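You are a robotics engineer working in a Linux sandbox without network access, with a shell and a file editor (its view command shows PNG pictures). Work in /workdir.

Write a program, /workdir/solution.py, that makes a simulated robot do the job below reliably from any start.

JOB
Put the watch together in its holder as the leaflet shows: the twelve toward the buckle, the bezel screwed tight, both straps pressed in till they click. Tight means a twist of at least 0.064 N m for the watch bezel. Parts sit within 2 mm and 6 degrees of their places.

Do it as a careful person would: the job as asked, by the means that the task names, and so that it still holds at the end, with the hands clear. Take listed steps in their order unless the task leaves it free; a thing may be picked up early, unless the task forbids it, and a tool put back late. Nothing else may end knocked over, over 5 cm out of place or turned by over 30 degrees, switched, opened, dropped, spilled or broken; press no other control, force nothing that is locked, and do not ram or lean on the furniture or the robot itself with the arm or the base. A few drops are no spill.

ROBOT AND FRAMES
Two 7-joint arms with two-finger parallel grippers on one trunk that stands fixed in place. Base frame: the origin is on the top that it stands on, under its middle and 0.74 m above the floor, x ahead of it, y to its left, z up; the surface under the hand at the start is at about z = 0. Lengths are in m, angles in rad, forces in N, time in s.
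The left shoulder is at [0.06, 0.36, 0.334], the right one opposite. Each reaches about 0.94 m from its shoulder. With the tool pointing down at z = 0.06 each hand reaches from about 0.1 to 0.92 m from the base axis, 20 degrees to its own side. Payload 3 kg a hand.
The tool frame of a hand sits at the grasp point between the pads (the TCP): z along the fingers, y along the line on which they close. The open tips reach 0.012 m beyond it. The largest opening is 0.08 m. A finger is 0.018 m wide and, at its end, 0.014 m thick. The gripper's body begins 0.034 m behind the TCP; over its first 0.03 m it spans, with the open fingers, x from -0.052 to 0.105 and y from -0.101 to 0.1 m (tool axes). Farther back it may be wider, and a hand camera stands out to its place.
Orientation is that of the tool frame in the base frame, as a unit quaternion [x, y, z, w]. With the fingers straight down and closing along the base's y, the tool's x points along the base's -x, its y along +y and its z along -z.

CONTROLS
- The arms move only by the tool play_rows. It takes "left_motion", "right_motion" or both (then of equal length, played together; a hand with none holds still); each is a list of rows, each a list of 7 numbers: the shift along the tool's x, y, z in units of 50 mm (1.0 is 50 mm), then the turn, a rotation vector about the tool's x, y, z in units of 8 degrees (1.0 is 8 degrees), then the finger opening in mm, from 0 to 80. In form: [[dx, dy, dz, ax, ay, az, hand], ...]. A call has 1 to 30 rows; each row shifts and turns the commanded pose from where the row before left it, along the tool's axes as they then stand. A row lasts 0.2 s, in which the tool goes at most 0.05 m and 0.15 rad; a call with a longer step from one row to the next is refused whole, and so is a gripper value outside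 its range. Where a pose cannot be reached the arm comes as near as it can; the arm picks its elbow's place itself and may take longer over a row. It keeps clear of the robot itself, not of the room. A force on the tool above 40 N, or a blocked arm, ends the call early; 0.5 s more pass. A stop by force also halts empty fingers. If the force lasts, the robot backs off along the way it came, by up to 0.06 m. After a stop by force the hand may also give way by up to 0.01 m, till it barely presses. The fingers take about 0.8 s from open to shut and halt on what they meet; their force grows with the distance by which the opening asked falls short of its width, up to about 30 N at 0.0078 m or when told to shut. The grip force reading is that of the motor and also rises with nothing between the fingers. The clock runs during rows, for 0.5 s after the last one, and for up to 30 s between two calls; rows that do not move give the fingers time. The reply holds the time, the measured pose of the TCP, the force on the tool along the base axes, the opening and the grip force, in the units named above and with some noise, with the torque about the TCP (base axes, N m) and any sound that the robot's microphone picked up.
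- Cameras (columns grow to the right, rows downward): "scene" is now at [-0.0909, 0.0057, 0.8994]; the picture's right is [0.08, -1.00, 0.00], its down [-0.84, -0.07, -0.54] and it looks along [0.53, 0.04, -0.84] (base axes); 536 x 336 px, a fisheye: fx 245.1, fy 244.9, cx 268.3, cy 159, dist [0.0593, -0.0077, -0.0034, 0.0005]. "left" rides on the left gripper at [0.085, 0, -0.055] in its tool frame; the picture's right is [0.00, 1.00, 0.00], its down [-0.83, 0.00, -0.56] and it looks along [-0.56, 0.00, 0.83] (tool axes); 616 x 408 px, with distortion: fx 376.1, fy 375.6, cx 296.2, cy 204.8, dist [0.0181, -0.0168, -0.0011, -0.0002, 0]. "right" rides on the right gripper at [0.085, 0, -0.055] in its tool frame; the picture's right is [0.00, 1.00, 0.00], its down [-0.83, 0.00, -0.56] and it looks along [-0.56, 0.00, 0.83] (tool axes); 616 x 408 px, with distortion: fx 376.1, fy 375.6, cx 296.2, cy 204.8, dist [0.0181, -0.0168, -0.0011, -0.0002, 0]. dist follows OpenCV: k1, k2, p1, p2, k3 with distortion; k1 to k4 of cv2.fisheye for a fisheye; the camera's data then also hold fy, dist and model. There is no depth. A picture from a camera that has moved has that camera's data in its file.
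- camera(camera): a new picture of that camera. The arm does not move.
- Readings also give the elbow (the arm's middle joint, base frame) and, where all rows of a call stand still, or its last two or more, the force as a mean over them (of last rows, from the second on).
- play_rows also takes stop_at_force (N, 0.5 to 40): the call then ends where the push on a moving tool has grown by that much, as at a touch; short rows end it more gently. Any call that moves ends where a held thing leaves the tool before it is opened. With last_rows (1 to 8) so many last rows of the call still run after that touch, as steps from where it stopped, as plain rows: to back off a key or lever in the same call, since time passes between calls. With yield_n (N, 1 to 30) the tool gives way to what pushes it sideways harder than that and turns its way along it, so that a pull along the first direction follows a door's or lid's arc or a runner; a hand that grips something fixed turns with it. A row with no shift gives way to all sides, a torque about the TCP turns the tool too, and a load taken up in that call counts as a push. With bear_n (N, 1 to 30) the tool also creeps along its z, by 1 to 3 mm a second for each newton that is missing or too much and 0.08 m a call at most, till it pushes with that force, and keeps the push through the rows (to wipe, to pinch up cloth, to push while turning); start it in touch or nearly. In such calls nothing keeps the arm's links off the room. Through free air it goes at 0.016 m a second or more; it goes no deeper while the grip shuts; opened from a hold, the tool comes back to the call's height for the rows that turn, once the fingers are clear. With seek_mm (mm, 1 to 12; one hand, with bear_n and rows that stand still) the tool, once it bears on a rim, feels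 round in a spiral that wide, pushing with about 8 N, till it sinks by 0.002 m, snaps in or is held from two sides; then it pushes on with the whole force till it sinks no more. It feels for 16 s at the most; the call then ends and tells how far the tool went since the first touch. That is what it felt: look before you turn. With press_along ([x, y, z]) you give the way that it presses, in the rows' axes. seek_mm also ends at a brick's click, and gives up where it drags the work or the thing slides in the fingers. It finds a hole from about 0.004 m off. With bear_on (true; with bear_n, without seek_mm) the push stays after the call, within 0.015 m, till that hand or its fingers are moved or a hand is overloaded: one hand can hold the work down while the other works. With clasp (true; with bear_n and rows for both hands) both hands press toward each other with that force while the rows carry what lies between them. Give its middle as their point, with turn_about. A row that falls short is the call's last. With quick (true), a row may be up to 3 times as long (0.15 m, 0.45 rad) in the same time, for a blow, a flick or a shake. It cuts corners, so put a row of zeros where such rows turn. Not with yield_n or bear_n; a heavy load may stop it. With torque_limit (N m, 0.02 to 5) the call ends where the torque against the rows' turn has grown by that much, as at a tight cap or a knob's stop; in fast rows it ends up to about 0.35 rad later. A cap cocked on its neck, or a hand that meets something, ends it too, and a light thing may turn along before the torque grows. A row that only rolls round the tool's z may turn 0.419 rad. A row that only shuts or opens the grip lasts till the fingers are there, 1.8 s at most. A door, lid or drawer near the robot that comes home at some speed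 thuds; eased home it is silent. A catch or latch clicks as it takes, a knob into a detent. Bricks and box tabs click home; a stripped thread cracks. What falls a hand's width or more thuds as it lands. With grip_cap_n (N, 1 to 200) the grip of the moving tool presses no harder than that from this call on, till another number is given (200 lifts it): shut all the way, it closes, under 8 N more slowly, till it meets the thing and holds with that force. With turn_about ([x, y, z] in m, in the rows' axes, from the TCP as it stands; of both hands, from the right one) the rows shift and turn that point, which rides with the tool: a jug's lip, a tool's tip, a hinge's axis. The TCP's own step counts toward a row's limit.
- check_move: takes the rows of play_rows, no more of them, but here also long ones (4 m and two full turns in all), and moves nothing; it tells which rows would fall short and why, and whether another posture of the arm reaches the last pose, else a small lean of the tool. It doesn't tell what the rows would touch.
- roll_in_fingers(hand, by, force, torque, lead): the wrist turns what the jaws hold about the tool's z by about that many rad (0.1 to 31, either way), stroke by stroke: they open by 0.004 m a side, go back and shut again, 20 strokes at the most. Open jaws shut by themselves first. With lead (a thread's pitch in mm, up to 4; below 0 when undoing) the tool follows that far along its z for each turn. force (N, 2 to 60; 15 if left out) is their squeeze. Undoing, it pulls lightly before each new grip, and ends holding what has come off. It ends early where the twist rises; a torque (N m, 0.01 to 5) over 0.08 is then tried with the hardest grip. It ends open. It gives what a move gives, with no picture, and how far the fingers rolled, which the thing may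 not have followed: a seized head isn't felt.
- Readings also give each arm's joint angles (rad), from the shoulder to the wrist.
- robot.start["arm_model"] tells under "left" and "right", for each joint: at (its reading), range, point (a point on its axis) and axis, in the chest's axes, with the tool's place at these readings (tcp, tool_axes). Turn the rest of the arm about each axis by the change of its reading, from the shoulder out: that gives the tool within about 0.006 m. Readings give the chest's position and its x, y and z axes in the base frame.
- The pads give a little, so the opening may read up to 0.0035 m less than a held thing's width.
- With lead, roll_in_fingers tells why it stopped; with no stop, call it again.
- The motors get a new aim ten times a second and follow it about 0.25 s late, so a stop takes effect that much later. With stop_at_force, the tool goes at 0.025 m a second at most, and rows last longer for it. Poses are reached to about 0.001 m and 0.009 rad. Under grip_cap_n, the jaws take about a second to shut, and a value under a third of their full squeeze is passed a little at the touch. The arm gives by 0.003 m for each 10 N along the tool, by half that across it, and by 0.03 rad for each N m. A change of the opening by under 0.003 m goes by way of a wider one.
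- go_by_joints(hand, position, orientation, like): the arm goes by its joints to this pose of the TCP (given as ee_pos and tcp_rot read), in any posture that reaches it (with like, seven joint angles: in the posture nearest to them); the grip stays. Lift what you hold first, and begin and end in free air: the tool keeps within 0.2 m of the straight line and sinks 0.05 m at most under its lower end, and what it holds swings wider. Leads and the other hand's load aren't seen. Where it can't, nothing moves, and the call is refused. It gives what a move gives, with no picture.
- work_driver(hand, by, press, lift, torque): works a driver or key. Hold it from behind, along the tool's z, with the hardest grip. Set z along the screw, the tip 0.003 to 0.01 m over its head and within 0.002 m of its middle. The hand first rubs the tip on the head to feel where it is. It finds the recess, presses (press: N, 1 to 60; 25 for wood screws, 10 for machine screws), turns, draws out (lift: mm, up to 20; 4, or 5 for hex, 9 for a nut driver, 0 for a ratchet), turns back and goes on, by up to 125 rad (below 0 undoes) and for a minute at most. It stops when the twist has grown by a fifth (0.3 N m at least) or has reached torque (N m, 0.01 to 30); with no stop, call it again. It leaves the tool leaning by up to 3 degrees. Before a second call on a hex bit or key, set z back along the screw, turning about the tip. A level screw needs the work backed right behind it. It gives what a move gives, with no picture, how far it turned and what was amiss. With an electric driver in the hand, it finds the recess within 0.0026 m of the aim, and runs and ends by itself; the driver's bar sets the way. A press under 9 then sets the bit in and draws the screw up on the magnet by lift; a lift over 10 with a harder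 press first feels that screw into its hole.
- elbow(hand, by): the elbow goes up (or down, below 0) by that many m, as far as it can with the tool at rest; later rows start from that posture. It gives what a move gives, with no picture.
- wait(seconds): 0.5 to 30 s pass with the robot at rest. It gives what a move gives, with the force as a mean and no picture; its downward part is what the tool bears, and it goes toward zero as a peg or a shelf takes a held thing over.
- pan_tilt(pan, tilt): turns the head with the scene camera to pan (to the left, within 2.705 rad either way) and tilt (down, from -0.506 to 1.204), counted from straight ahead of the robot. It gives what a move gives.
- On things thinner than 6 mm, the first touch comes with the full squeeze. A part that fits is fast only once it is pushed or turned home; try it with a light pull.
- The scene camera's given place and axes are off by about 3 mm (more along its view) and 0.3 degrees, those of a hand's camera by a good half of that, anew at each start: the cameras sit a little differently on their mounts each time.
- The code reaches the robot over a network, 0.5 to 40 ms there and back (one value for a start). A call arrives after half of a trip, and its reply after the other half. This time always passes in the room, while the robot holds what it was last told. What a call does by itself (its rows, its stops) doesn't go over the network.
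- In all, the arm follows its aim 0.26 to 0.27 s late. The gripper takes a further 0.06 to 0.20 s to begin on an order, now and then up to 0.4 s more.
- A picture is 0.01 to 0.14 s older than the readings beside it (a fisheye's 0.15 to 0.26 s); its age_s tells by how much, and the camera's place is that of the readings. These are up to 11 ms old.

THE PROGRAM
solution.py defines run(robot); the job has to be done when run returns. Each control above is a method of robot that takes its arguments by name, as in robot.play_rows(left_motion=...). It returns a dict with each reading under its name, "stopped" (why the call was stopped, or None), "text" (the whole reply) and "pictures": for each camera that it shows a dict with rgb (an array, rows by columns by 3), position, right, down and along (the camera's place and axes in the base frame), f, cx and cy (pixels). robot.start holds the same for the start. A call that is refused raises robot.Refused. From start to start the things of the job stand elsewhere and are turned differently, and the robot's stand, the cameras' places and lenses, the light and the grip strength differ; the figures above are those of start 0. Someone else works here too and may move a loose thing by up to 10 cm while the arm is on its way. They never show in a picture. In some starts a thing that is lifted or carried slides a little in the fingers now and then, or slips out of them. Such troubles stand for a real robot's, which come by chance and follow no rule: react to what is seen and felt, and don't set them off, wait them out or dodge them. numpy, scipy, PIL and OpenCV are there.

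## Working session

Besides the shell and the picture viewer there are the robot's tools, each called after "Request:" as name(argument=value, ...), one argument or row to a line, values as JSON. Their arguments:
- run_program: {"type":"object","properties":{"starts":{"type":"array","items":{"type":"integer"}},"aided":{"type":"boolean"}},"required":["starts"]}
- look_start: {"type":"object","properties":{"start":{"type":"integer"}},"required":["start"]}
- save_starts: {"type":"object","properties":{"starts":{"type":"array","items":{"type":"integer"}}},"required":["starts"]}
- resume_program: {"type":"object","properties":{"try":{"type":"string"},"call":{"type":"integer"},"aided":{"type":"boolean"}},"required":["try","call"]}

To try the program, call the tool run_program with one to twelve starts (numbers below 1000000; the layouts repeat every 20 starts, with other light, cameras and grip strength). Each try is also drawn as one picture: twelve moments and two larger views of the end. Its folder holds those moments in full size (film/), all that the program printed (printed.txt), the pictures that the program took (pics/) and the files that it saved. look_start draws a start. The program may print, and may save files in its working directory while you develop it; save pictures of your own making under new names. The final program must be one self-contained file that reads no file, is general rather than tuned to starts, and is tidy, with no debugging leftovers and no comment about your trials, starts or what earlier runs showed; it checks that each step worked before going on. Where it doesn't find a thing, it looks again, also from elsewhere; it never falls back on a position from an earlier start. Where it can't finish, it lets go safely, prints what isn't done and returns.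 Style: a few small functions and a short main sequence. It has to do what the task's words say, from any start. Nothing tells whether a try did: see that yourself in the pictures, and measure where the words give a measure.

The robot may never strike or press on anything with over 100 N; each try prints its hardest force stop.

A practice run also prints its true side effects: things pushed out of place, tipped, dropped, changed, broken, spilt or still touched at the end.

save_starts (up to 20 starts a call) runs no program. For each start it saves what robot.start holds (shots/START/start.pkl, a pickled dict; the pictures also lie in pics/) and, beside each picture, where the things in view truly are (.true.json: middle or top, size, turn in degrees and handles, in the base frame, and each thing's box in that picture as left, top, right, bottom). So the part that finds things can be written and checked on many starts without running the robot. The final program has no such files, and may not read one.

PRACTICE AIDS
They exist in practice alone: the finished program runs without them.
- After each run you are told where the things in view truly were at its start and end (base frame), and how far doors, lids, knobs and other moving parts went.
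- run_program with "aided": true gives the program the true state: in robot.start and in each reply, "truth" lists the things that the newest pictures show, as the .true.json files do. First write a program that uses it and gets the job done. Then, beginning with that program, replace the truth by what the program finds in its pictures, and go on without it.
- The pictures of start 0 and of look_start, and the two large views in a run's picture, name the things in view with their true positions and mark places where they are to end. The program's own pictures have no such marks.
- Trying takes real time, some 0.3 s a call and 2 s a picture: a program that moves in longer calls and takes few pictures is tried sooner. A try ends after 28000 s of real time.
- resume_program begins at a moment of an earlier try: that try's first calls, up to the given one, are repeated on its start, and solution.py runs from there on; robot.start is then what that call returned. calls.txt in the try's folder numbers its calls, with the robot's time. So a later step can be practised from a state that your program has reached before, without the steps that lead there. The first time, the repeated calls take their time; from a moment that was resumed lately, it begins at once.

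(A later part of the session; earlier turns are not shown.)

```bash
cd /workdir; wc -l src/*; cat build.sh; cat src/a_head.py src/b_parts.py src/c_view.py
```

```text
  100 src/a_head.py
   98 src/b_parts.py
  122 src/c_view.py
  142 src/d_arm.py
  208 src/e_bench.py
  378 src/f_steps.py
   78 src/g_main.py
 1126 total
#!/bin/sh
cd /workdir
cat src/*.py > solution.py
[ "$1" = final ] || cat dev/harness.py >> solution.py
python -c "import ast;ast.parse(open('solution.py').read())" && wc -l solution.py
"""Assembles the watch in its holder: spacer, movement, dial rim, glass, bezel, then both straps."""
import re
from contextlib import contextmanager
from copy import copy
from dataclasses import dataclass
from functools import cache
from heapq import heappop, heappush
from itertools import product, takewhile
from operator import itemgetter
from typing import Callable

import cv2
import numpy as np
from scipy.fft import fft2, ifft2
from scipy.spatial import cKDTree
from scipy.spatial.transform import Rotation

MM = 0.001
DEG = np.pi / 180
UP = np.array([0.0, 0.0, 1.0])
TIP = 12 * MM                                   # the fingertips reach this far beyond the TCP
CLEAR = 0.09                                    # at this height of the TCP the hand passes over everything on the board
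HOVER = 0.076                                   # parts are carried just high enough to show the case beneath them
SHOULDER = np.array([0.06, 0.36])               # the left one
ROOM = 0.33                                     # nearer to its shoulder an arm folds up and moves less truly
GOOD = 0.65                                     # an outline that scores more is taken as recognised
TIGHT = 0.12                                    # N m on the bezel, well over the 0.064 asked for
MEETING = np.array([0.37, 0.0, 0.38])           # here the two hands can face each other, above the leaflet's top
STATIONS = np.array([(0.06, 0.0, 0.25), (0.02, 0.12, 0.25), (0.02, -0.12, 0.25), (-0.03, 0.0, 0.3)])   # from the board's middle


class Trouble(Exception):
    """A step cannot go on as planned."""


class Blocked(Exception):
    """An arm's way is barred, so that trying again could do harm."""


# ---------------------------------------------------------------- poses (4 x 4 matrices)

def pose(x=0.0, y=0.0, z=0.0, turn=(0.0, 0.0, 0.0)):
    matrix = np.eye(4)
    matrix[:3, :3] = Rotation.from_rotvec(turn).as_matrix()
    matrix[:3, 3] = x, y, z
    return matrix


def spin(angle):
    return pose(turn=angle * UP)


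FLIP = pose(turn=(0.0, np.pi, 0.0))             # turns a frame with z up into a tool pointing down
inverse = np.linalg.inv
rank = itemgetter(0)


def place(frame):
    return frame[:3, 3]


def carried(points, frames):
    """Points given in a frame, or in each of a stack of frames, as seen from outside it."""
    return points @ np.swapaxes(frames[..., :3, :3], -1, -2) + frames[..., None, :3, 3]


def apart(one, other):
    return np.linalg.norm(place(one)[:2] - place(other)[:2])


def split(frame):
    """The tilt (a level rotation vector) and the yaw of a frame whose z points more or less up."""
    axis = np.cross(UP, frame[:3, 2])
    tilt = axis * np.arccos(np.clip(frame[2, 2], -1, 1)) / max(np.linalg.norm(axis), 1e-9)
    level = pose(turn=-tilt) @ frame
    return tilt, np.arctan2(level[1, 0], level[0, 0])


def level(frame):
    return pose(*place(frame)) @ spin(split(frame)[1])


def slant(frame):
    return np.linalg.norm(split(frame)[0])


def tool_at(point, yaw, tilt=(0.0, 0.0, 0.0)):
    return pose(*point, turn=tilt) @ spin(yaw) @ FLIP


def at_height(frame, z):
    return pose(z=z - frame[2, 3]) @ frame


def raised(frame, millimetres):
    return pose(z=millimetres * MM) @ frame


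def wrap(angle):
    return (angle + np.pi) % (2 * np.pi) - np.pi


# ---------------------------------------------------------------- what the things look like
# An outline is a table of edge points: place, outward normal, height of the wall below it, and the colour
# contrast (inside less outside) that marks it. Lengths are written in mm.

LIGHT = np.array([1.0, 1.0, 1.0])
PALE = np.array([5.0, 1.0, 1.0])
BLUE = np.array([-4.0, -2.0, 6.0])
PINK = np.array([6.0, -6.0, 0.0])
COPPER = np.array([10.0, -2.0, -5.0])
LEATHER = np.array([8.0, -6.0, 0.0])
GREEN = np.array([-13.0, 11.0, 0.0])
GLASSY = np.array([-6.0, -6.0, 16.0])
THREAD = np.array([-4.0, 6.0, 6.0])


def edge_table(points, normals, wall, contrast):
    count = len(points)
    normals = np.broadcast_to(normals / np.linalg.norm(normals, axis=-1, keepdims=True), (count, 3))
    return np.column_stack([points * MM, normals, np.full(count, wall * MM), np.tile(contrast, (count, 1))])


def circle(radius, centre, contrast, wall=0.0, hole=False, arc=(0, 360), count=48):
    angles = (arc[0] + (arc[1] - arc[0]) * (np.arange(count) + 0.5) / count) * DEG
    outward = np.column_stack([np.cos(angles), np.sin(angles), np.zeros(count)])
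    return edge_table(centre + radius * outward, -outward if hole else outward, wall, contrast)


def line(start, end, outward, contrast, wall=0.0, count=8):
    return edge_table(np.linspace(start, end, count), np.array(outward), wall, contrast)


def flat_top(x, y, z):
    xs, ys = (np.linspace(low, high, int((high - low) / 4) + 1) for low, high in (x, y))
    return MM * np.array([(u, v, z) for u in xs for v in ys])


def round_top(radius):
    return np.vstack([circle(ring, (0, 0, 0), LIGHT, count=int(2 * ring))[:, :3] for ring in np.arange(radius, 0, -4)])


def mirrored(*edges, axis=1):
    edges = np.vstack(edges)
    image = edges.copy()
    image[:, [axis, axis + 3]] *= -1
    return np.vstack([edges, image])


# In the tool frame.
OPEN_PADS = mirrored(line((8.2, 41.5, 10.8), (8.2, 48, 10.8), (0, 0, 1), -LIGHT, count=10),
                     line((8.2, 49.55, -3.5), (8.2, 49.55, 9), (0, 1, 0), -LIGHT, count=16),
                     line((7.2, 48.3, -4.7), (-2.8, 48.3, -4.7), (0, 1, 0), -LIGHT, count=12))
FINGER_HULL = MM * np.array([(10, -0.5, 12), (10, 15, 12), (-10, -0.5, 12), (-10, -0.5, -6), (13, 30, -22), (-12, 12, -22)])
BODY = MM * np.array([(-52, -30, -34), (-52, 30, -34), (105, 0, -34), (0, -100, -34), (0, 100, -34)])

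# Around the middle of the board.
LEAFLET = (0.54, 128)                           # it stands no nearer than this: mm ahead for each mm up, and at its foot
MAT = mirrored(mirrored(line((5, 103, 0), (195, 103, 0), (0, 1, 0), GREEN, count=20),
                        line((203, 5, 0), (203, 95, 0), (1, 0, 0), GREEN, count=10)), axis=0)

# In the case's frame: the middle of its mouth, x toward the twelve, the crown at -y.
LUGS = mirrored(mirrored(line((23, 14, -7), (29.5, 14, -7), (0, 1, 0), LIGHT),
                         line((30.1, 11.8, -6), (30.1, 13, -6), (1, 0, 0), LIGHT, wall=0.8, count=2),
                         line((29, 1, -9.9), (29, 9, -9.9), (1, 0, 0), LIGHT, wall=1.7, count=4)), axis=0)
PEGS = mirrored(mirrored(circle(2.7, (19.8, 17.7, -7), LIGHT, arc=(0, 180), count=5)), axis=0)
CROWN = mirrored(line((0.5, -27, -7.3), (2.2, -27, -7.3), (0, -1, 0), LIGHT, count=4),
                 line((3.2, -25, -7.3), (3.2, -26.3, -7.3), (1, 0, 0), LIGHT, count=2), axis=0)
CASE = np.vstack([LUGS, PEGS, CROWN])
HEAD = circle(23, (0, 0, 2), LIGHT)[:, :3]      # the bezel's top, which hides some of the above
FLOOR = -33 * MM                                # the mat
HOLDER = np.vstack([flat_top((-31, 32), (-23, 25), -12), flat_top((-123, 99), (-6.5, 6.5), -10),
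                    CASE[:, :3], round_top(21)])
BOARD_EDGE = np.vstack([flat_top((x, x), (-56, 156), -33) for x in (-206, 206)] + [flat_top((-206, 206), (y, y), -33) for y in (-56, 156)])
MIDDLE = pose(y=50 * MM)                        # of the board
CLEARINGS = [pose(x * MM, 72 * MM, FLOOR) for x in (-158, -50, 50, 158)]        # the widest bare spots of the mat

# In each part's own frame: the middle of its underside; for a strap, under its rolled end with x along it.
SPACER = np.vstack([circle(18.1, (0, 0, 3.5), PALE, wall=3.5), circle(14, (0, 0, 3.5), PALE, wall=3.5, hole=True)])
FLOWER = np.vstack([circle(3.7, (-8, 0, 4.7), PINK, count=24)]
                   + [circle(1.6, (x, y, 4.8), -LIGHT, count=6) for x, y in ((-8.9, 5.3), (-8.6, -5.4), (-4.4, -4.3))])
DIAL = np.vstack([circle(18.2, (0, 0, 4.7), PALE, wall=1.2, count=40), FLOWER])
RIM = np.vstack([circle(18.1, (0, 0, 1.5), BLUE, wall=1.8), circle(15.6, (0, 0, 1.5), BLUE, wall=1.8, hole=True)])
GLASS = circle(18, (0, 0, 1.6), GLASSY, wall=2.2, count=72)
BEZEL = np.vstack([circle(23.2, (0, 0, 7), COPPER, wall=7), circle(17, (0, 0, 7), COPPER, wall=3, hole=True)])
STRAP_ROOT = mirrored(line((0.35, 1, 3.6), (0.35, 9, 3.6), (-1, 0, 0), LEATHER, wall=2.8, count=6),
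                      line((5, 10.9, 2.5), (50, 9.85, 2.5), (0, 1, 0), LEATHER, wall=2.5, count=16))
BUCKLE_STRAP = np.vstack([STRAP_ROOT, mirrored(line((74.2, 2.5, 2.7), (74.2, 8, 2.7), (1, 0, 0), LEATHER, count=5),
                                               line((77, 9.1, 1.5), (86, 9.1, 1.5), (0, -1, 0), LIGHT, count=5),
                                               line((77, 11.8, 1.5), (86, 11.8, 1.5), (0, 1, 0), LIGHT, count=5),
                                               line((89.3, 2, 1.5), (89.3, 8, 1.5), (1, 0, 0), LIGHT, count=3))])
LONG_STRAP = np.vstack([STRAP_ROOT, mirrored(line((76, 9.5, 2.6), (94, 9.15, 2.6), (0, 1, 0), LEATHER, wall=2.5, count=10),
                                             line((96.5, 8.7, 2.5), (104.5, 3.6, 2.5), (2, 3, 0), LEATHER, wall=2.5))])
STITCHES = mirrored(line((9, 8.4, 2.5), (53, 7.5, 2.5), (0, -1, 0), THREAD, count=40))      # on a strap's upper side only

# What shows of the spacer and the dial against the copper, once they are in the case.
SPACER_INSET = circle(14, (0, 0, 3.5), 1.5 * BLUE, wall=4, hole=True)
DIAL_INSET = np.vstack([circle(17.5, (0, 0, 5.3), 1.5 * BLUE, count=24), FLOWER])


# ---------------------------------------------------------------- seeing

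class View:
    """A picture with its camera; colours are kept as logarithms, so that contrasts do not depend on the light."""

    def __init__(self, picture):
        self.picture = picture
        self.frame = np.eye(4)
        self.frame[:3] = np.column_stack([picture[key] for key in ('right', 'down', 'along', 'position')])
        self.colour = np.log(cv2.GaussianBlur(picture['rgb'].astype(np.float32), (0, 0), 0.7) + 8)
        self.clear = np.ones(self.colour.shape[:2], np.float32)

    def pixels(self, points):
        x, y, z = np.moveaxis((points - place(self.frame)) @ self.frame[:3, :3], -1, 0)
        x, y, k = x / np.maximum(z, MM), y / np.maximum(z, MM), self.picture['dist']
        square = x * x + y * y
        if self.picture['model'] == 'fisheye':
            angle = np.arctan(np.sqrt(square))
            gain = angle * np.polyval([*k[3::-1], 1], angle ** 2) / np.sqrt(square + 1e-12)
            x, y = x * gain, y * gain
        else:
            gain = np.polyval([k[4], k[1], k[0], 1], np.minimum(square, 2))
            x, y = (x * gain + 2 * k[2] * x * y + k[3] * (square + 2 * x * x),
                    y * gain + 2 * k[3] * x * y + k[2] * (square + 2 * y * y))
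        u, v = self.picture['f'] * x + self.picture['cx'], self.picture['fy'] * y + self.picture['cy']
        return np.stack([u, v], -1).astype(np.float32)

    def sample(self, points):
        return cv2.remap(self.colour, self.pixels(points), None, cv2.INTER_LINEAR, borderMode=cv2.BORDER_REPLICATE)

    def sees(self, points):
        return cv2.remap(self.clear, self.pixels(points), None, cv2.INTER_LINEAR, borderValue=0) > 0.99

    def seen_from(self, frame):
        """The same picture, taken by a camera at another frame."""
        view = copy(self)
        view.frame = frame
        return view

    def without(self, points):
        """The same picture, blind to all that lies within the hull of these points."""
        view = copy(self)
        view.clear = cv2.fillConvexPoly(self.clear.copy(), cv2.convexHull(self.pixels(points).astype(np.int32)), 0)
        return view

    def agreement(self, edges, frames, reach):
        """For each frame, how well each edge point shows its contrast (-1 to 1); the first frame decides which are in view."""
        points, normals, wall, contrast = edges[:, :3], edges[:, 3:6], edges[:, 6], edges[:, 7:]
        camera = place(inverse(frames[0]) @ self.frame)
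        feet = points - np.outer(wall * (np.sum((camera - points) * normals, axis=1) > 0), UP)
        shown = self.sees(carried(points, frames[:1]))[0]
        if not shown.any():
            return np.zeros((len(frames), 0))
        reach = max(reach, np.linalg.norm(camera) / self.picture['f'])
        inside, outside = (self.sample(carried(spots[shown], frames)) for spots in (points - reach * normals, feet + reach * normals))
        return np.tanh(np.sum((inside - outside) * contrast[shown], axis=-1))

    def slopes(self, ground, contrast):
        """Over a level grid of points, the way a contrast rises (as complex numbers); strong and weak edges count nearly alike."""
        tone = cv2.GaussianBlur(self.sample(ground) @ np.float32(contrast), (0, 0), 0.7)
        slope = 2.5 * (np.gradient(tone, axis=0) + 1j * np.gradient(tone, axis=1))
        return slope / np.hypot(1, np.abs(slope)) * self.sees(ground)


def score(edges, views, frames, reach=0.8 * MM):
    found = np.hstack([view.agreement(edges, frames, reach) for view in views])
    return found.sum(axis=1) / max(found.shape[1], 0.6 * len(edges))


def within(shift, turn):
    return np.r_[np.broadcast_to(shift, 3) * MM, np.broadcast_to(turn, 3) * DEG]


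def fit(edges, views, guess, spread, pivot=None, rounds=30, count=240):
    """The frame near the guess at which the edges match the views best, and its score.

    It evolves a cloud of trial frames; spread is the guess's uncertainty along and about the pivot's axes."""
    pivot = guess @ pose(*edges[:, :3].mean(axis=0)) if pivot is None else pivot
    random = np.random.default_rng(0)
    mean, cloud = np.zeros(6), np.eye(6)

    def frames(trials):
        moves = np.tile(np.eye(4), (len(trials), 1, 1))
        moves[:, :3, 3] = trials[:, :3] * spread[:3]
        moves[:, :3, :3] = Rotation.from_rotvec(trials[:, 3:] * spread[3:]).as_matrix()
        return pivot @ moves @ (inverse(pivot) @ guess)

    for reach in np.geomspace(1.5 * MM, 0.3 * MM, rounds):
        trials = np.vstack([mean, random.multivariate_normal(mean, cloud, count)])
        merit = score(edges, views, frames(trials), reach) - 0.003 * np.sum(trials ** 2, axis=1)
        best = trials[np.argsort(-merit)[:count // 10]]
        cloud = 0.5 * cloud + 0.5 * (best - mean).T @ (best - mean) / len(best)
        mean = best.mean(axis=0)
    return frames(mean[None])[0], score(edges, views, frames(mean[None]))[0]


def stencil(edges, yaw, shape, cell):
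    """The inward normals (as complex numbers) of an outline turned by yaw, drawn around the corner of a grid."""
    points, normals = ((edges[:, first] + 1j * edges[:, first + 1]) * np.exp(1j * yaw) for first in (0, 3))
    image = np.zeros(shape, np.complex64)
    np.add.at(image, (np.rint(points.real / cell).astype(int), np.rint(points.imag / cell).astype(int)), -normals)
    return image


def candidates(edges, views, centre, yaws, cell=1.5 * MM, count=5):
    """The level frames around the centre at which the outline matches the views best."""
    steps = np.arange(-200, 200) * cell
    grounds = [np.stack(np.broadcast_arrays(centre[0] + steps[:, None], centre[1] + steps, height), -1)
               for height in np.arange(2, 48, 6) * MM]
    groups = [edges[(edges[:, 7:] == contrast).all(axis=1)] for contrast in np.unique(edges[:, 7:], axis=0)]
    slopes = [fft2([sum(view.slopes(ground, group[0, 7:]) for view in views) for ground in grounds]) for group in groups]
    match = np.array([ifft2(sum(slope * fft2(stencil(group, yaw, slope.shape[1:], cell)).conj()
                                for slope, group in zip(slopes, groups))).real.copy() for yaw in yaws])
    best, frames = match.max(axis=(0, 1)), []
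    for _ in range(count):
        i, j = np.unravel_index(best.argmax(), best.shape)
        turn, level = np.unravel_index(match[:, :, i, j].argmax(), match.shape[:2])
        frames.append(pose(*grounds[level][i, j] - edges[:, 2].mean() * UP) @ spin(yaws[turn]))
        best[max(i - 10, 0):i + 10, max(j - 10, 0):j + 10] = 0
    return frames
```

```bash
cd /workdir; cat src/d_arm.py src/e_bench.py
```

```text
# ---------------------------------------------------------------- the arms

class Arm:
    def __init__(self, robot, side, hear):
        self.robot, self.side, self.hear = robot, side, hear
        self.sign = 1 if side == 'right' else -1
        self.shoulder = SHOULDER * (1, -self.sign)
        self.reply = robot.start
        self.width = 80.0               # mm, the opening asked for
        self.load = None                # the part that it carries
        self.misses = 0                 # moves that fell short with the present part
        self.poised = False             # it is over the board, in a posture that has not let it down
        self.mount, self.trust = None, -1.0
        self.calibrate(View(robot.start['pictures'][side]))

    def read(self, name):
        return self.reply[f'{self.side}_{name}']

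    def tool(self):
        return pose(*self.read('ee_pos'), turn=Rotation.from_quat(self.read('tcp_rot')).as_rotvec())

    def calibrate(self, view):
        """Finds how the camera sits on the hand, from where it sees the wide open fingers."""
        tool, quality = fit(OPEN_PADS, [view], self.tool(), within(2.5, 0.2), pivot=self.tool(), rounds=40)
        if quality > self.trust:
            self.mount, self.trust = inverse(tool) @ view.frame, quality

    def look(self):
        view = View(self.robot.camera(camera=self.side)['pictures'][self.side])
        if self.trust < 0.85 and self.width == 80:
            self.calibrate(view)
        finger = FINGER_HULL + [0, self.read('opening') / 2, 0]
        return view.seen_from(self.mount).without(finger).without(finger * [1, -1, 1]).seen_from(self.tool() @ self.mount)

    def room(self, route):
        return min(ROOM, *(np.linalg.norm(place(tool)[:2] - self.shoulder) for tool in route))

    def bearing(self, point):
        dx, dy = point[:2] - self.shoulder
        return np.arctan2(dy, dx)

    def state(self, tool):
        """Place, tilt and yaw of a tool pose, the yaw counted within the travel of the wrist."""
        tilt, yaw = split(tool @ FLIP)
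        middle = self.sign * 125 * DEG
        return np.r_[place(tool), tilt, middle + wrap(yaw - middle)]

    def strain(self, tool):
        """How far the wrist is from its easiest turn."""
        return abs(self.state(tool)[6] - self.sign * 90 * DEG)

    def rows(self, goals, step, turn=0.12):
        rows, here = [], self.tool()
        for goal in goals:
            start, end = self.state(here), self.state(goal)
            change = end - start
            count = max(np.linalg.norm(change[:3]) / step, np.linalg.norm(change[3:]) / turn, 1)
            for state in np.linspace(start, end, int(np.ceil(count)) + 1)[1:]:
                there = tool_at(state[:3], state[6], state[3:6])
                move = inverse(here) @ there
                roll = Rotation.from_matrix(move[:3, :3]).as_rotvec()
                rows.append(np.r_[place(move) / (50 * MM), roll / (8 * DEG), self.width].tolist())
                here = there
        return rows

    def reaches(self, *goals):
        rows = self.rows(goals, step=0.15, turn=0.6)
        return 'every row is in reach' in self.robot.check_move(**{f'{self.side}_motion': rows})['text']

    def play(self, rows, rest=1, **options):
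        """Plays the rows and some still ones; tells why they were stopped, if they were."""
        rows = rows + [[0.0] * 6 + [self.width]] * rest
        for first in range(0, len(rows), 30):
            self.reply = self.robot.play_rows(**{f'{self.side}_motion': rows[first:first + 30]}, **options)
            self.hear(str(self.reply.get('heard')))
            if self.reply['stopped']:
                break
        if self.load and ('left the tool' in str(self.reply['stopped']) or self.read('opening') < 10 * MM):
            self.let_go()
            raise Trouble('it slipped out of the fingers')
        return self.reply['stopped']

    def move(self, *goals, step=0.04):
        stopped = self.play(self.rows(goals, min(step, 0.015) if self.load else step))
        if stopped or np.linalg.norm(place(self.tool()) - place(goals[-1])) > 12 * MM:
            self.misses, self.poised = self.misses + 1, False
            raise Trouble(f'the {self.side} hand did not get where it should ({stopped})')

    def feel(self, goal, force=3.0, step=3 * MM):
        """Goes slowly to the goal; tells whether something was touched on the way."""
        return bool(self.play(self.rows([goal], step), stop_at_force=force))

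    def settle(self, goal, tolerance, tries=12):
        """Small corrections till the TCP is within so many mm of the goal along each of its axes."""
        for _ in range(tries):
            error = place(inverse(self.tool()) @ goal)
            off = np.abs(error) > np.multiply(tolerance, MM)
            if not off.any():
                break
            shift = off * np.sign(error) * np.maximum(0.7 * np.abs(error), 0.3 * MM)
            self.move(self.tool() @ pose(*shift))

    def rise(self, height=CLEAR):
        if self.tool()[2, 3] < height - 5 * MM:
            self.move(at_height(self.tool(), height), step=0.015)

    def grip(self, width, rest=1, **options):
        self.width = float(width)
        self.play([], rest, **options)

    def let_go(self):
        part, self.load = self.load, None
        part.frame = self.tool() @ part.held
        self.grip(part.width + 12)

    def swing(self, tool, like):
        """Goes by the joints, once the hand is above the leaflet's top."""
        if self.tool()[2, 3] < 0.3:
            self.play(self.rows([at_height(self.tool(), 0.36)], step=0.015 if self.load else 0.04))
        self.reply = self.robot.go_by_joints(
            hand=self.side, position=place(tool).tolist(),
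            orientation=Rotation.from_matrix(tool[:3, :3]).as_quat().tolist(), like=[float(q) for q in like])
        if self.reply['stopped']:
            raise Blocked(f'the {self.side} arm ran into something ({self.reply["stopped"]})')

    def park(self, facing=None):
        """Up and out of the way, with the narrow side of the shoulder toward the given point."""
        turn = 0.0 if facing is None else self.sign * self.bearing(facing)
        self.swing(tool_at((0.40, -0.42 * self.sign, 0.58), 0.0), [turn, -0.6, -turn, 2.0, 0.0, 1.7, 0.0])
        self.poised = False

    def come(self, point):
        """To high above the point, in the posture that reaches best."""
        turn = self.sign * self.bearing(point)
        self.swing(tool_at((*point[:2], 0.34), self.sign * 90 * DEG), [turn, -0.2, 0.0, 2.3, 0.0, 1.0, turn - 90 * DEG])
        self.poised = True

    def present(self, tool):
        """To a pose that points at the other hand, with the elbow tucked in, away from the walls."""
        self.swing(tool, [0.0, -0.45, 0.4, 2.75, 1.9, 1.4, -0.8 - self.sign * split(tool @ FLIP)[1]])


# ---------------------------------------------------------------- finding things

@dataclass(eq=False)
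class Thing:
    name: str
    outline: np.ndarray
    stand: np.ndarray = None            # the top of what it lies on at first
    inset: np.ndarray = None            # what shows of it in its seat
    seat: np.ndarray = None             # its place in the case's frame
    mount: Callable = None              # puts it there from the hand
    check: Callable = None              # tells whether it is there
    mend: Callable = None               # sets it right without lifting it ...
    leeway: float = 0.0                 # ... if it lies within so many mm of its seat
    round: bool = False                 # it looks the same however it is turned
    grips: tuple = ((0, 0, -4),)        # where the fingertips may hold it, the best first: mm in its own frame
    width: float = 36.0                 # mm between the fingers
    squeeze: float = 12.0               # N
    turns: tuple = tuple(range(0, 360, 15))     # of the hand on it, degrees
    frame: np.ndarray = None            # where it was last
    home: np.ndarray = None             # where it was seen first, in the case's frame
    held: np.ndarray = None             # how it lies in the tool's frame
    missed: int = 0                     # tries in a row to pick it up from where it lies
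    fast: bool = False                  # it was felt to be screwed tight, or heard to click home
    done: bool = False

    @property
    def is_strap(self):
        return self.mount is press_in

    def points(self, frame, margin=0.0):
        return carried(self.outline[:, :3] + margin * self.outline[:, 3:6], frame)

    def shows(self, view, leeway):
        """Whether one view bears out that the thing still is where it was, within so many mm."""
        frame, quality = fit(self.outline, [view], self.frame, within((1, 1, 0), (0, 0, 0 if self.round else 1)), rounds=16)
        return quality > 0.4 and apart(frame, self.frame) < leeway * MM


class Bench:
    """The board with the case and the loose parts, one arm at work and the other one parked."""

    def __init__(self, robot, parts):
        self.robot, self.parts = robot, parts
        self.arm, self.idle = Arm(robot, 'right', self.hear), Arm(robot, 'left', self.hear)
        self.case = Thing('case', CASE)
        self.middle = None
        self.views = []                 # the latest pictures
        self.bumps = []                 # points at which the fingertips met something unforeseen
        self.present = None             # the part being worked on
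        self.clicked = []

    def hear(self, sounds):
        """A snap is the present strap catching in the lugs; a pop is the last one that caught coming out again."""
        for sound in re.findall('snap|pop', sounds):
            if sound == 'snap' and self.present and self.present.is_strap:
                self.clicked.append(self.present)
                self.present.fast = True
            elif sound == 'pop' and self.clicked:
                strap = self.clicked.pop()
                strap.fast = strap.done = False

    @property
    def floor(self):
        return self.case.frame[2, 3] + FLOOR

    def seat(self, part):
        return self.case.frame @ part.seat

    def obstacles(self, part):
        """Points on top of all that may be in the way of the fingers: the holder, the stands and the other parts."""
        stands = [carried(other.stand, self.case.frame @ other.home) for other in self.parts if other.home is not None]
        others = [other.points(other.frame) for other in self.parts if other is not part and other.frame is not None]
        return np.vstack([carried(np.vstack([HOLDER, BOARD_EDGE]), self.case.frame), *stands, *others, *self.bumps])

    def find_board(self):
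        for pan, tilt in ((0.15, 1.15), (-0.3, 1.0), (0.6, 1.0), (0.0, 0.7)):
            self.robot.pan_tilt(pan=pan, tilt=tilt)
            views = [View(self.robot.camera(camera='scene')['pictures']['scene'])]
            frame = candidates(MAT, views, (0.35, 0.0), np.arange(0, 180, 10) * DEG, cell=4 * MM)[0]
            if score(MAT, views, frame[None], reach=6 * MM)[0] > 0.3:
                self.middle = place(at_height(frame, 0.0))
                return
        raise Trouble('the board is not in sight')

    def prepare(self):
        """Parks the arms, finds the board and takes stock of what lies on it."""
        self.arm.park()
        self.idle.park()
        self.find_board()
        self.arm.come(self.middle + STATIONS[0])
        views = self.survey(STATIONS[0])
        self.case.frame = next(iter(self.search(self.case, views, tilt=8)), None)
        near = self.view_case()
        self.case.frame = max(self.case.frame, self.case.frame @ spin(np.pi), key=lambda frame: score(CROWN, near, frame[None])[0])
        self.middle = place(at_height(self.case.frame @ MIDDLE, 0.0))
        for part in sorted(self.parts, key=lambda part: part.outline is GLASS):
            for frame in self.search(part, views, tilt=8)[:1]:
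                part.frame, part.home = frame, inverse(self.case.frame) @ frame

    def choose(self, routes):
        """The first of routes(arm), lists of tool poses, that an arm can follow. The arms change over if the idle one does better."""
        arms = [self.arm] if self.arm.load else [self.arm, self.idle]
        for arm in sorted(arms, key=lambda arm: (arm.misses // 2, -arm.room(routes(arm)[0]))):
            options = routes(arm)
            if arm is self.idle:
                self.arm.park(facing=self.middle)
                self.arm, self.idle = self.idle, self.arm
            if not arm.poised:
                arm.come(self.middle + STATIONS[0])
            if arm.reaches(*options[0]):
                return options[0]
            self.idle.park(facing=place(options[0][0]))
            for route in options:
                if arm.reaches(*route):
                    return route
        raise Trouble('it is out of reach')

    def pictures(self, routes):
        self.arm.rise()
        self.views = []
        for tool in self.choose(routes):
            self.arm.move(tool)
            self.views.append(self.arm.look())
        return self.views

    def survey(self, station):
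        """Two views from above that take in the whole board."""
        self.arm.rise(0.2)
        return self.pictures(lambda arm: [[tool_at(self.middle + station, arm.sign * yaw * DEG) @ pose(y=y) for y in (-0.06, 0.06)]
                                          for yaw in (180, 135, 90)])

    def close_up(self, thing, frame):
        """Two near views of a thing, with the hand clear of the leaflet behind the board and whatever it holds kept level."""
        x, y, z = np.minimum(thing.points(frame).mean(axis=0), (1, 1, 0.04))

        def routes(arm):
            attitude = pose(*-place(arm.tool())) @ arm.tool() if arm.load else tool_at((0, 0, 0), arm.sign * 90 * DEG)
            centres = [pose(min(x + out, self.middle[0] + 0.025), y, z) @ spin(arm.sign * turn * DEG) @ attitude
                       for turn in (0, 45, -45, 90, -90) for out in (0.0, 0.03, 0.06)]
            return [[at_height(centre @ pose(-0.02, side, z - CLEAR), CLEAR) for side in (-0.05, 0.05)] for centre in centres]
        return self.pictures(routes)

    def search(self, thing, views, tilt=25, on_edge=False):
        """Where the thing may lie, or stand on its edge, the best match first.

        Look-alikes are left out: the case's mouth for a ring, the pale stands for the glass, one strap for the other."""
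        taken = [self.case.frame] if thing.leeway else []
        for other in self.parts:
            if other is not thing and thing.outline is GLASS and other.home is not None:
                taken.append(self.case.frame @ other.home)
            if other is not thing and thing.is_strap and other.is_strap and other.frame is not None:
                views = [view.without(other.points(other.frame, margin=4 * MM)) for view in views]
        yaws = [split(self.case.frame)[1]] if thing.round else np.arange(0, 360, 10) * DEG
        if thing is self.case and thing.frame is not None:
            yaws = split(thing.frame)[1] + np.arange(-60, 61, 10) * DEG
        pitch = tilt if np.ptp(thing.outline[:, 0]) < 50 * MM else 6        # a long thing may roll, but hardly stands on end
        spread, tips = within((3, 3, 5), (tilt, pitch, 0 if thing.round else 7)), [pose()]
        if on_edge and thing.is_strap:
            tips = [pose(turn=(roll * DEG, 0, 0)) for roll in (-60, 60)]
        elif on_edge:
            spread, tips = within(8, (20, 20, 0)), [spin(yaw * DEG) @ pose(turn=(90 * DEG, 0, 0)) for yaw in range(0, 180, 45)]
        fits = [fit(thing.outline, views, guess @ tip, spread, rounds=12 + tilt // 2, count=160)
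                for guess in candidates(thing.outline, views, self.middle, yaws, count=8) for tip in tips]
        return [frame for frame, quality in sorted(fits, key=lambda found: -found[1])
                if quality > 0.35 and all(apart(frame, other) > max(thing.leeway, 4) * MM for other in taken)]

    def confirm(self, thing, guess):
        """Looks closely whether the thing is there, and if so notes its exact frame."""
        views = self.close_up(thing, guess)
        upright = thing is self.case
        if upright:
            guess = level(guess)
            views = [view.without(carried(HEAD, guess)) for view in views]
        for shift, turn in ((2.5, 4), (7, 15)):
            tilt = 0 if upright else turn
            frame, quality = fit(thing.outline, views, guess, within(shift, (tilt, tilt, 0 if thing.round else turn)))
            if quality > GOOD:
                thing.frame = frame
                return True
        return False

    def guesses(self, thing):
        """Where to look for a thing: where it was, then round about there, then from one station after the other."""
        def matches(views):
            yield from self.search(thing, views)[:2]
            yield from self.search(thing, views, on_edge=True)[:1]

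        if thing.frame is not None:
            yield thing.frame
            yield from matches(self.views)
        for station in STATIONS:
            yield from matches(self.survey(station))

    def locate(self, thing):
        tried = []
        for guess in self.guesses(thing):
            if all(np.linalg.norm(place(guess) - place(other)) > 5 * MM for other in tried):
                tried.append(guess)
                if self.confirm(thing, guess):
                    return True
        return False

    def view_case(self):
        if not self.locate(self.case):
            raise Trouble('the case is not in sight')
        return self.views
```

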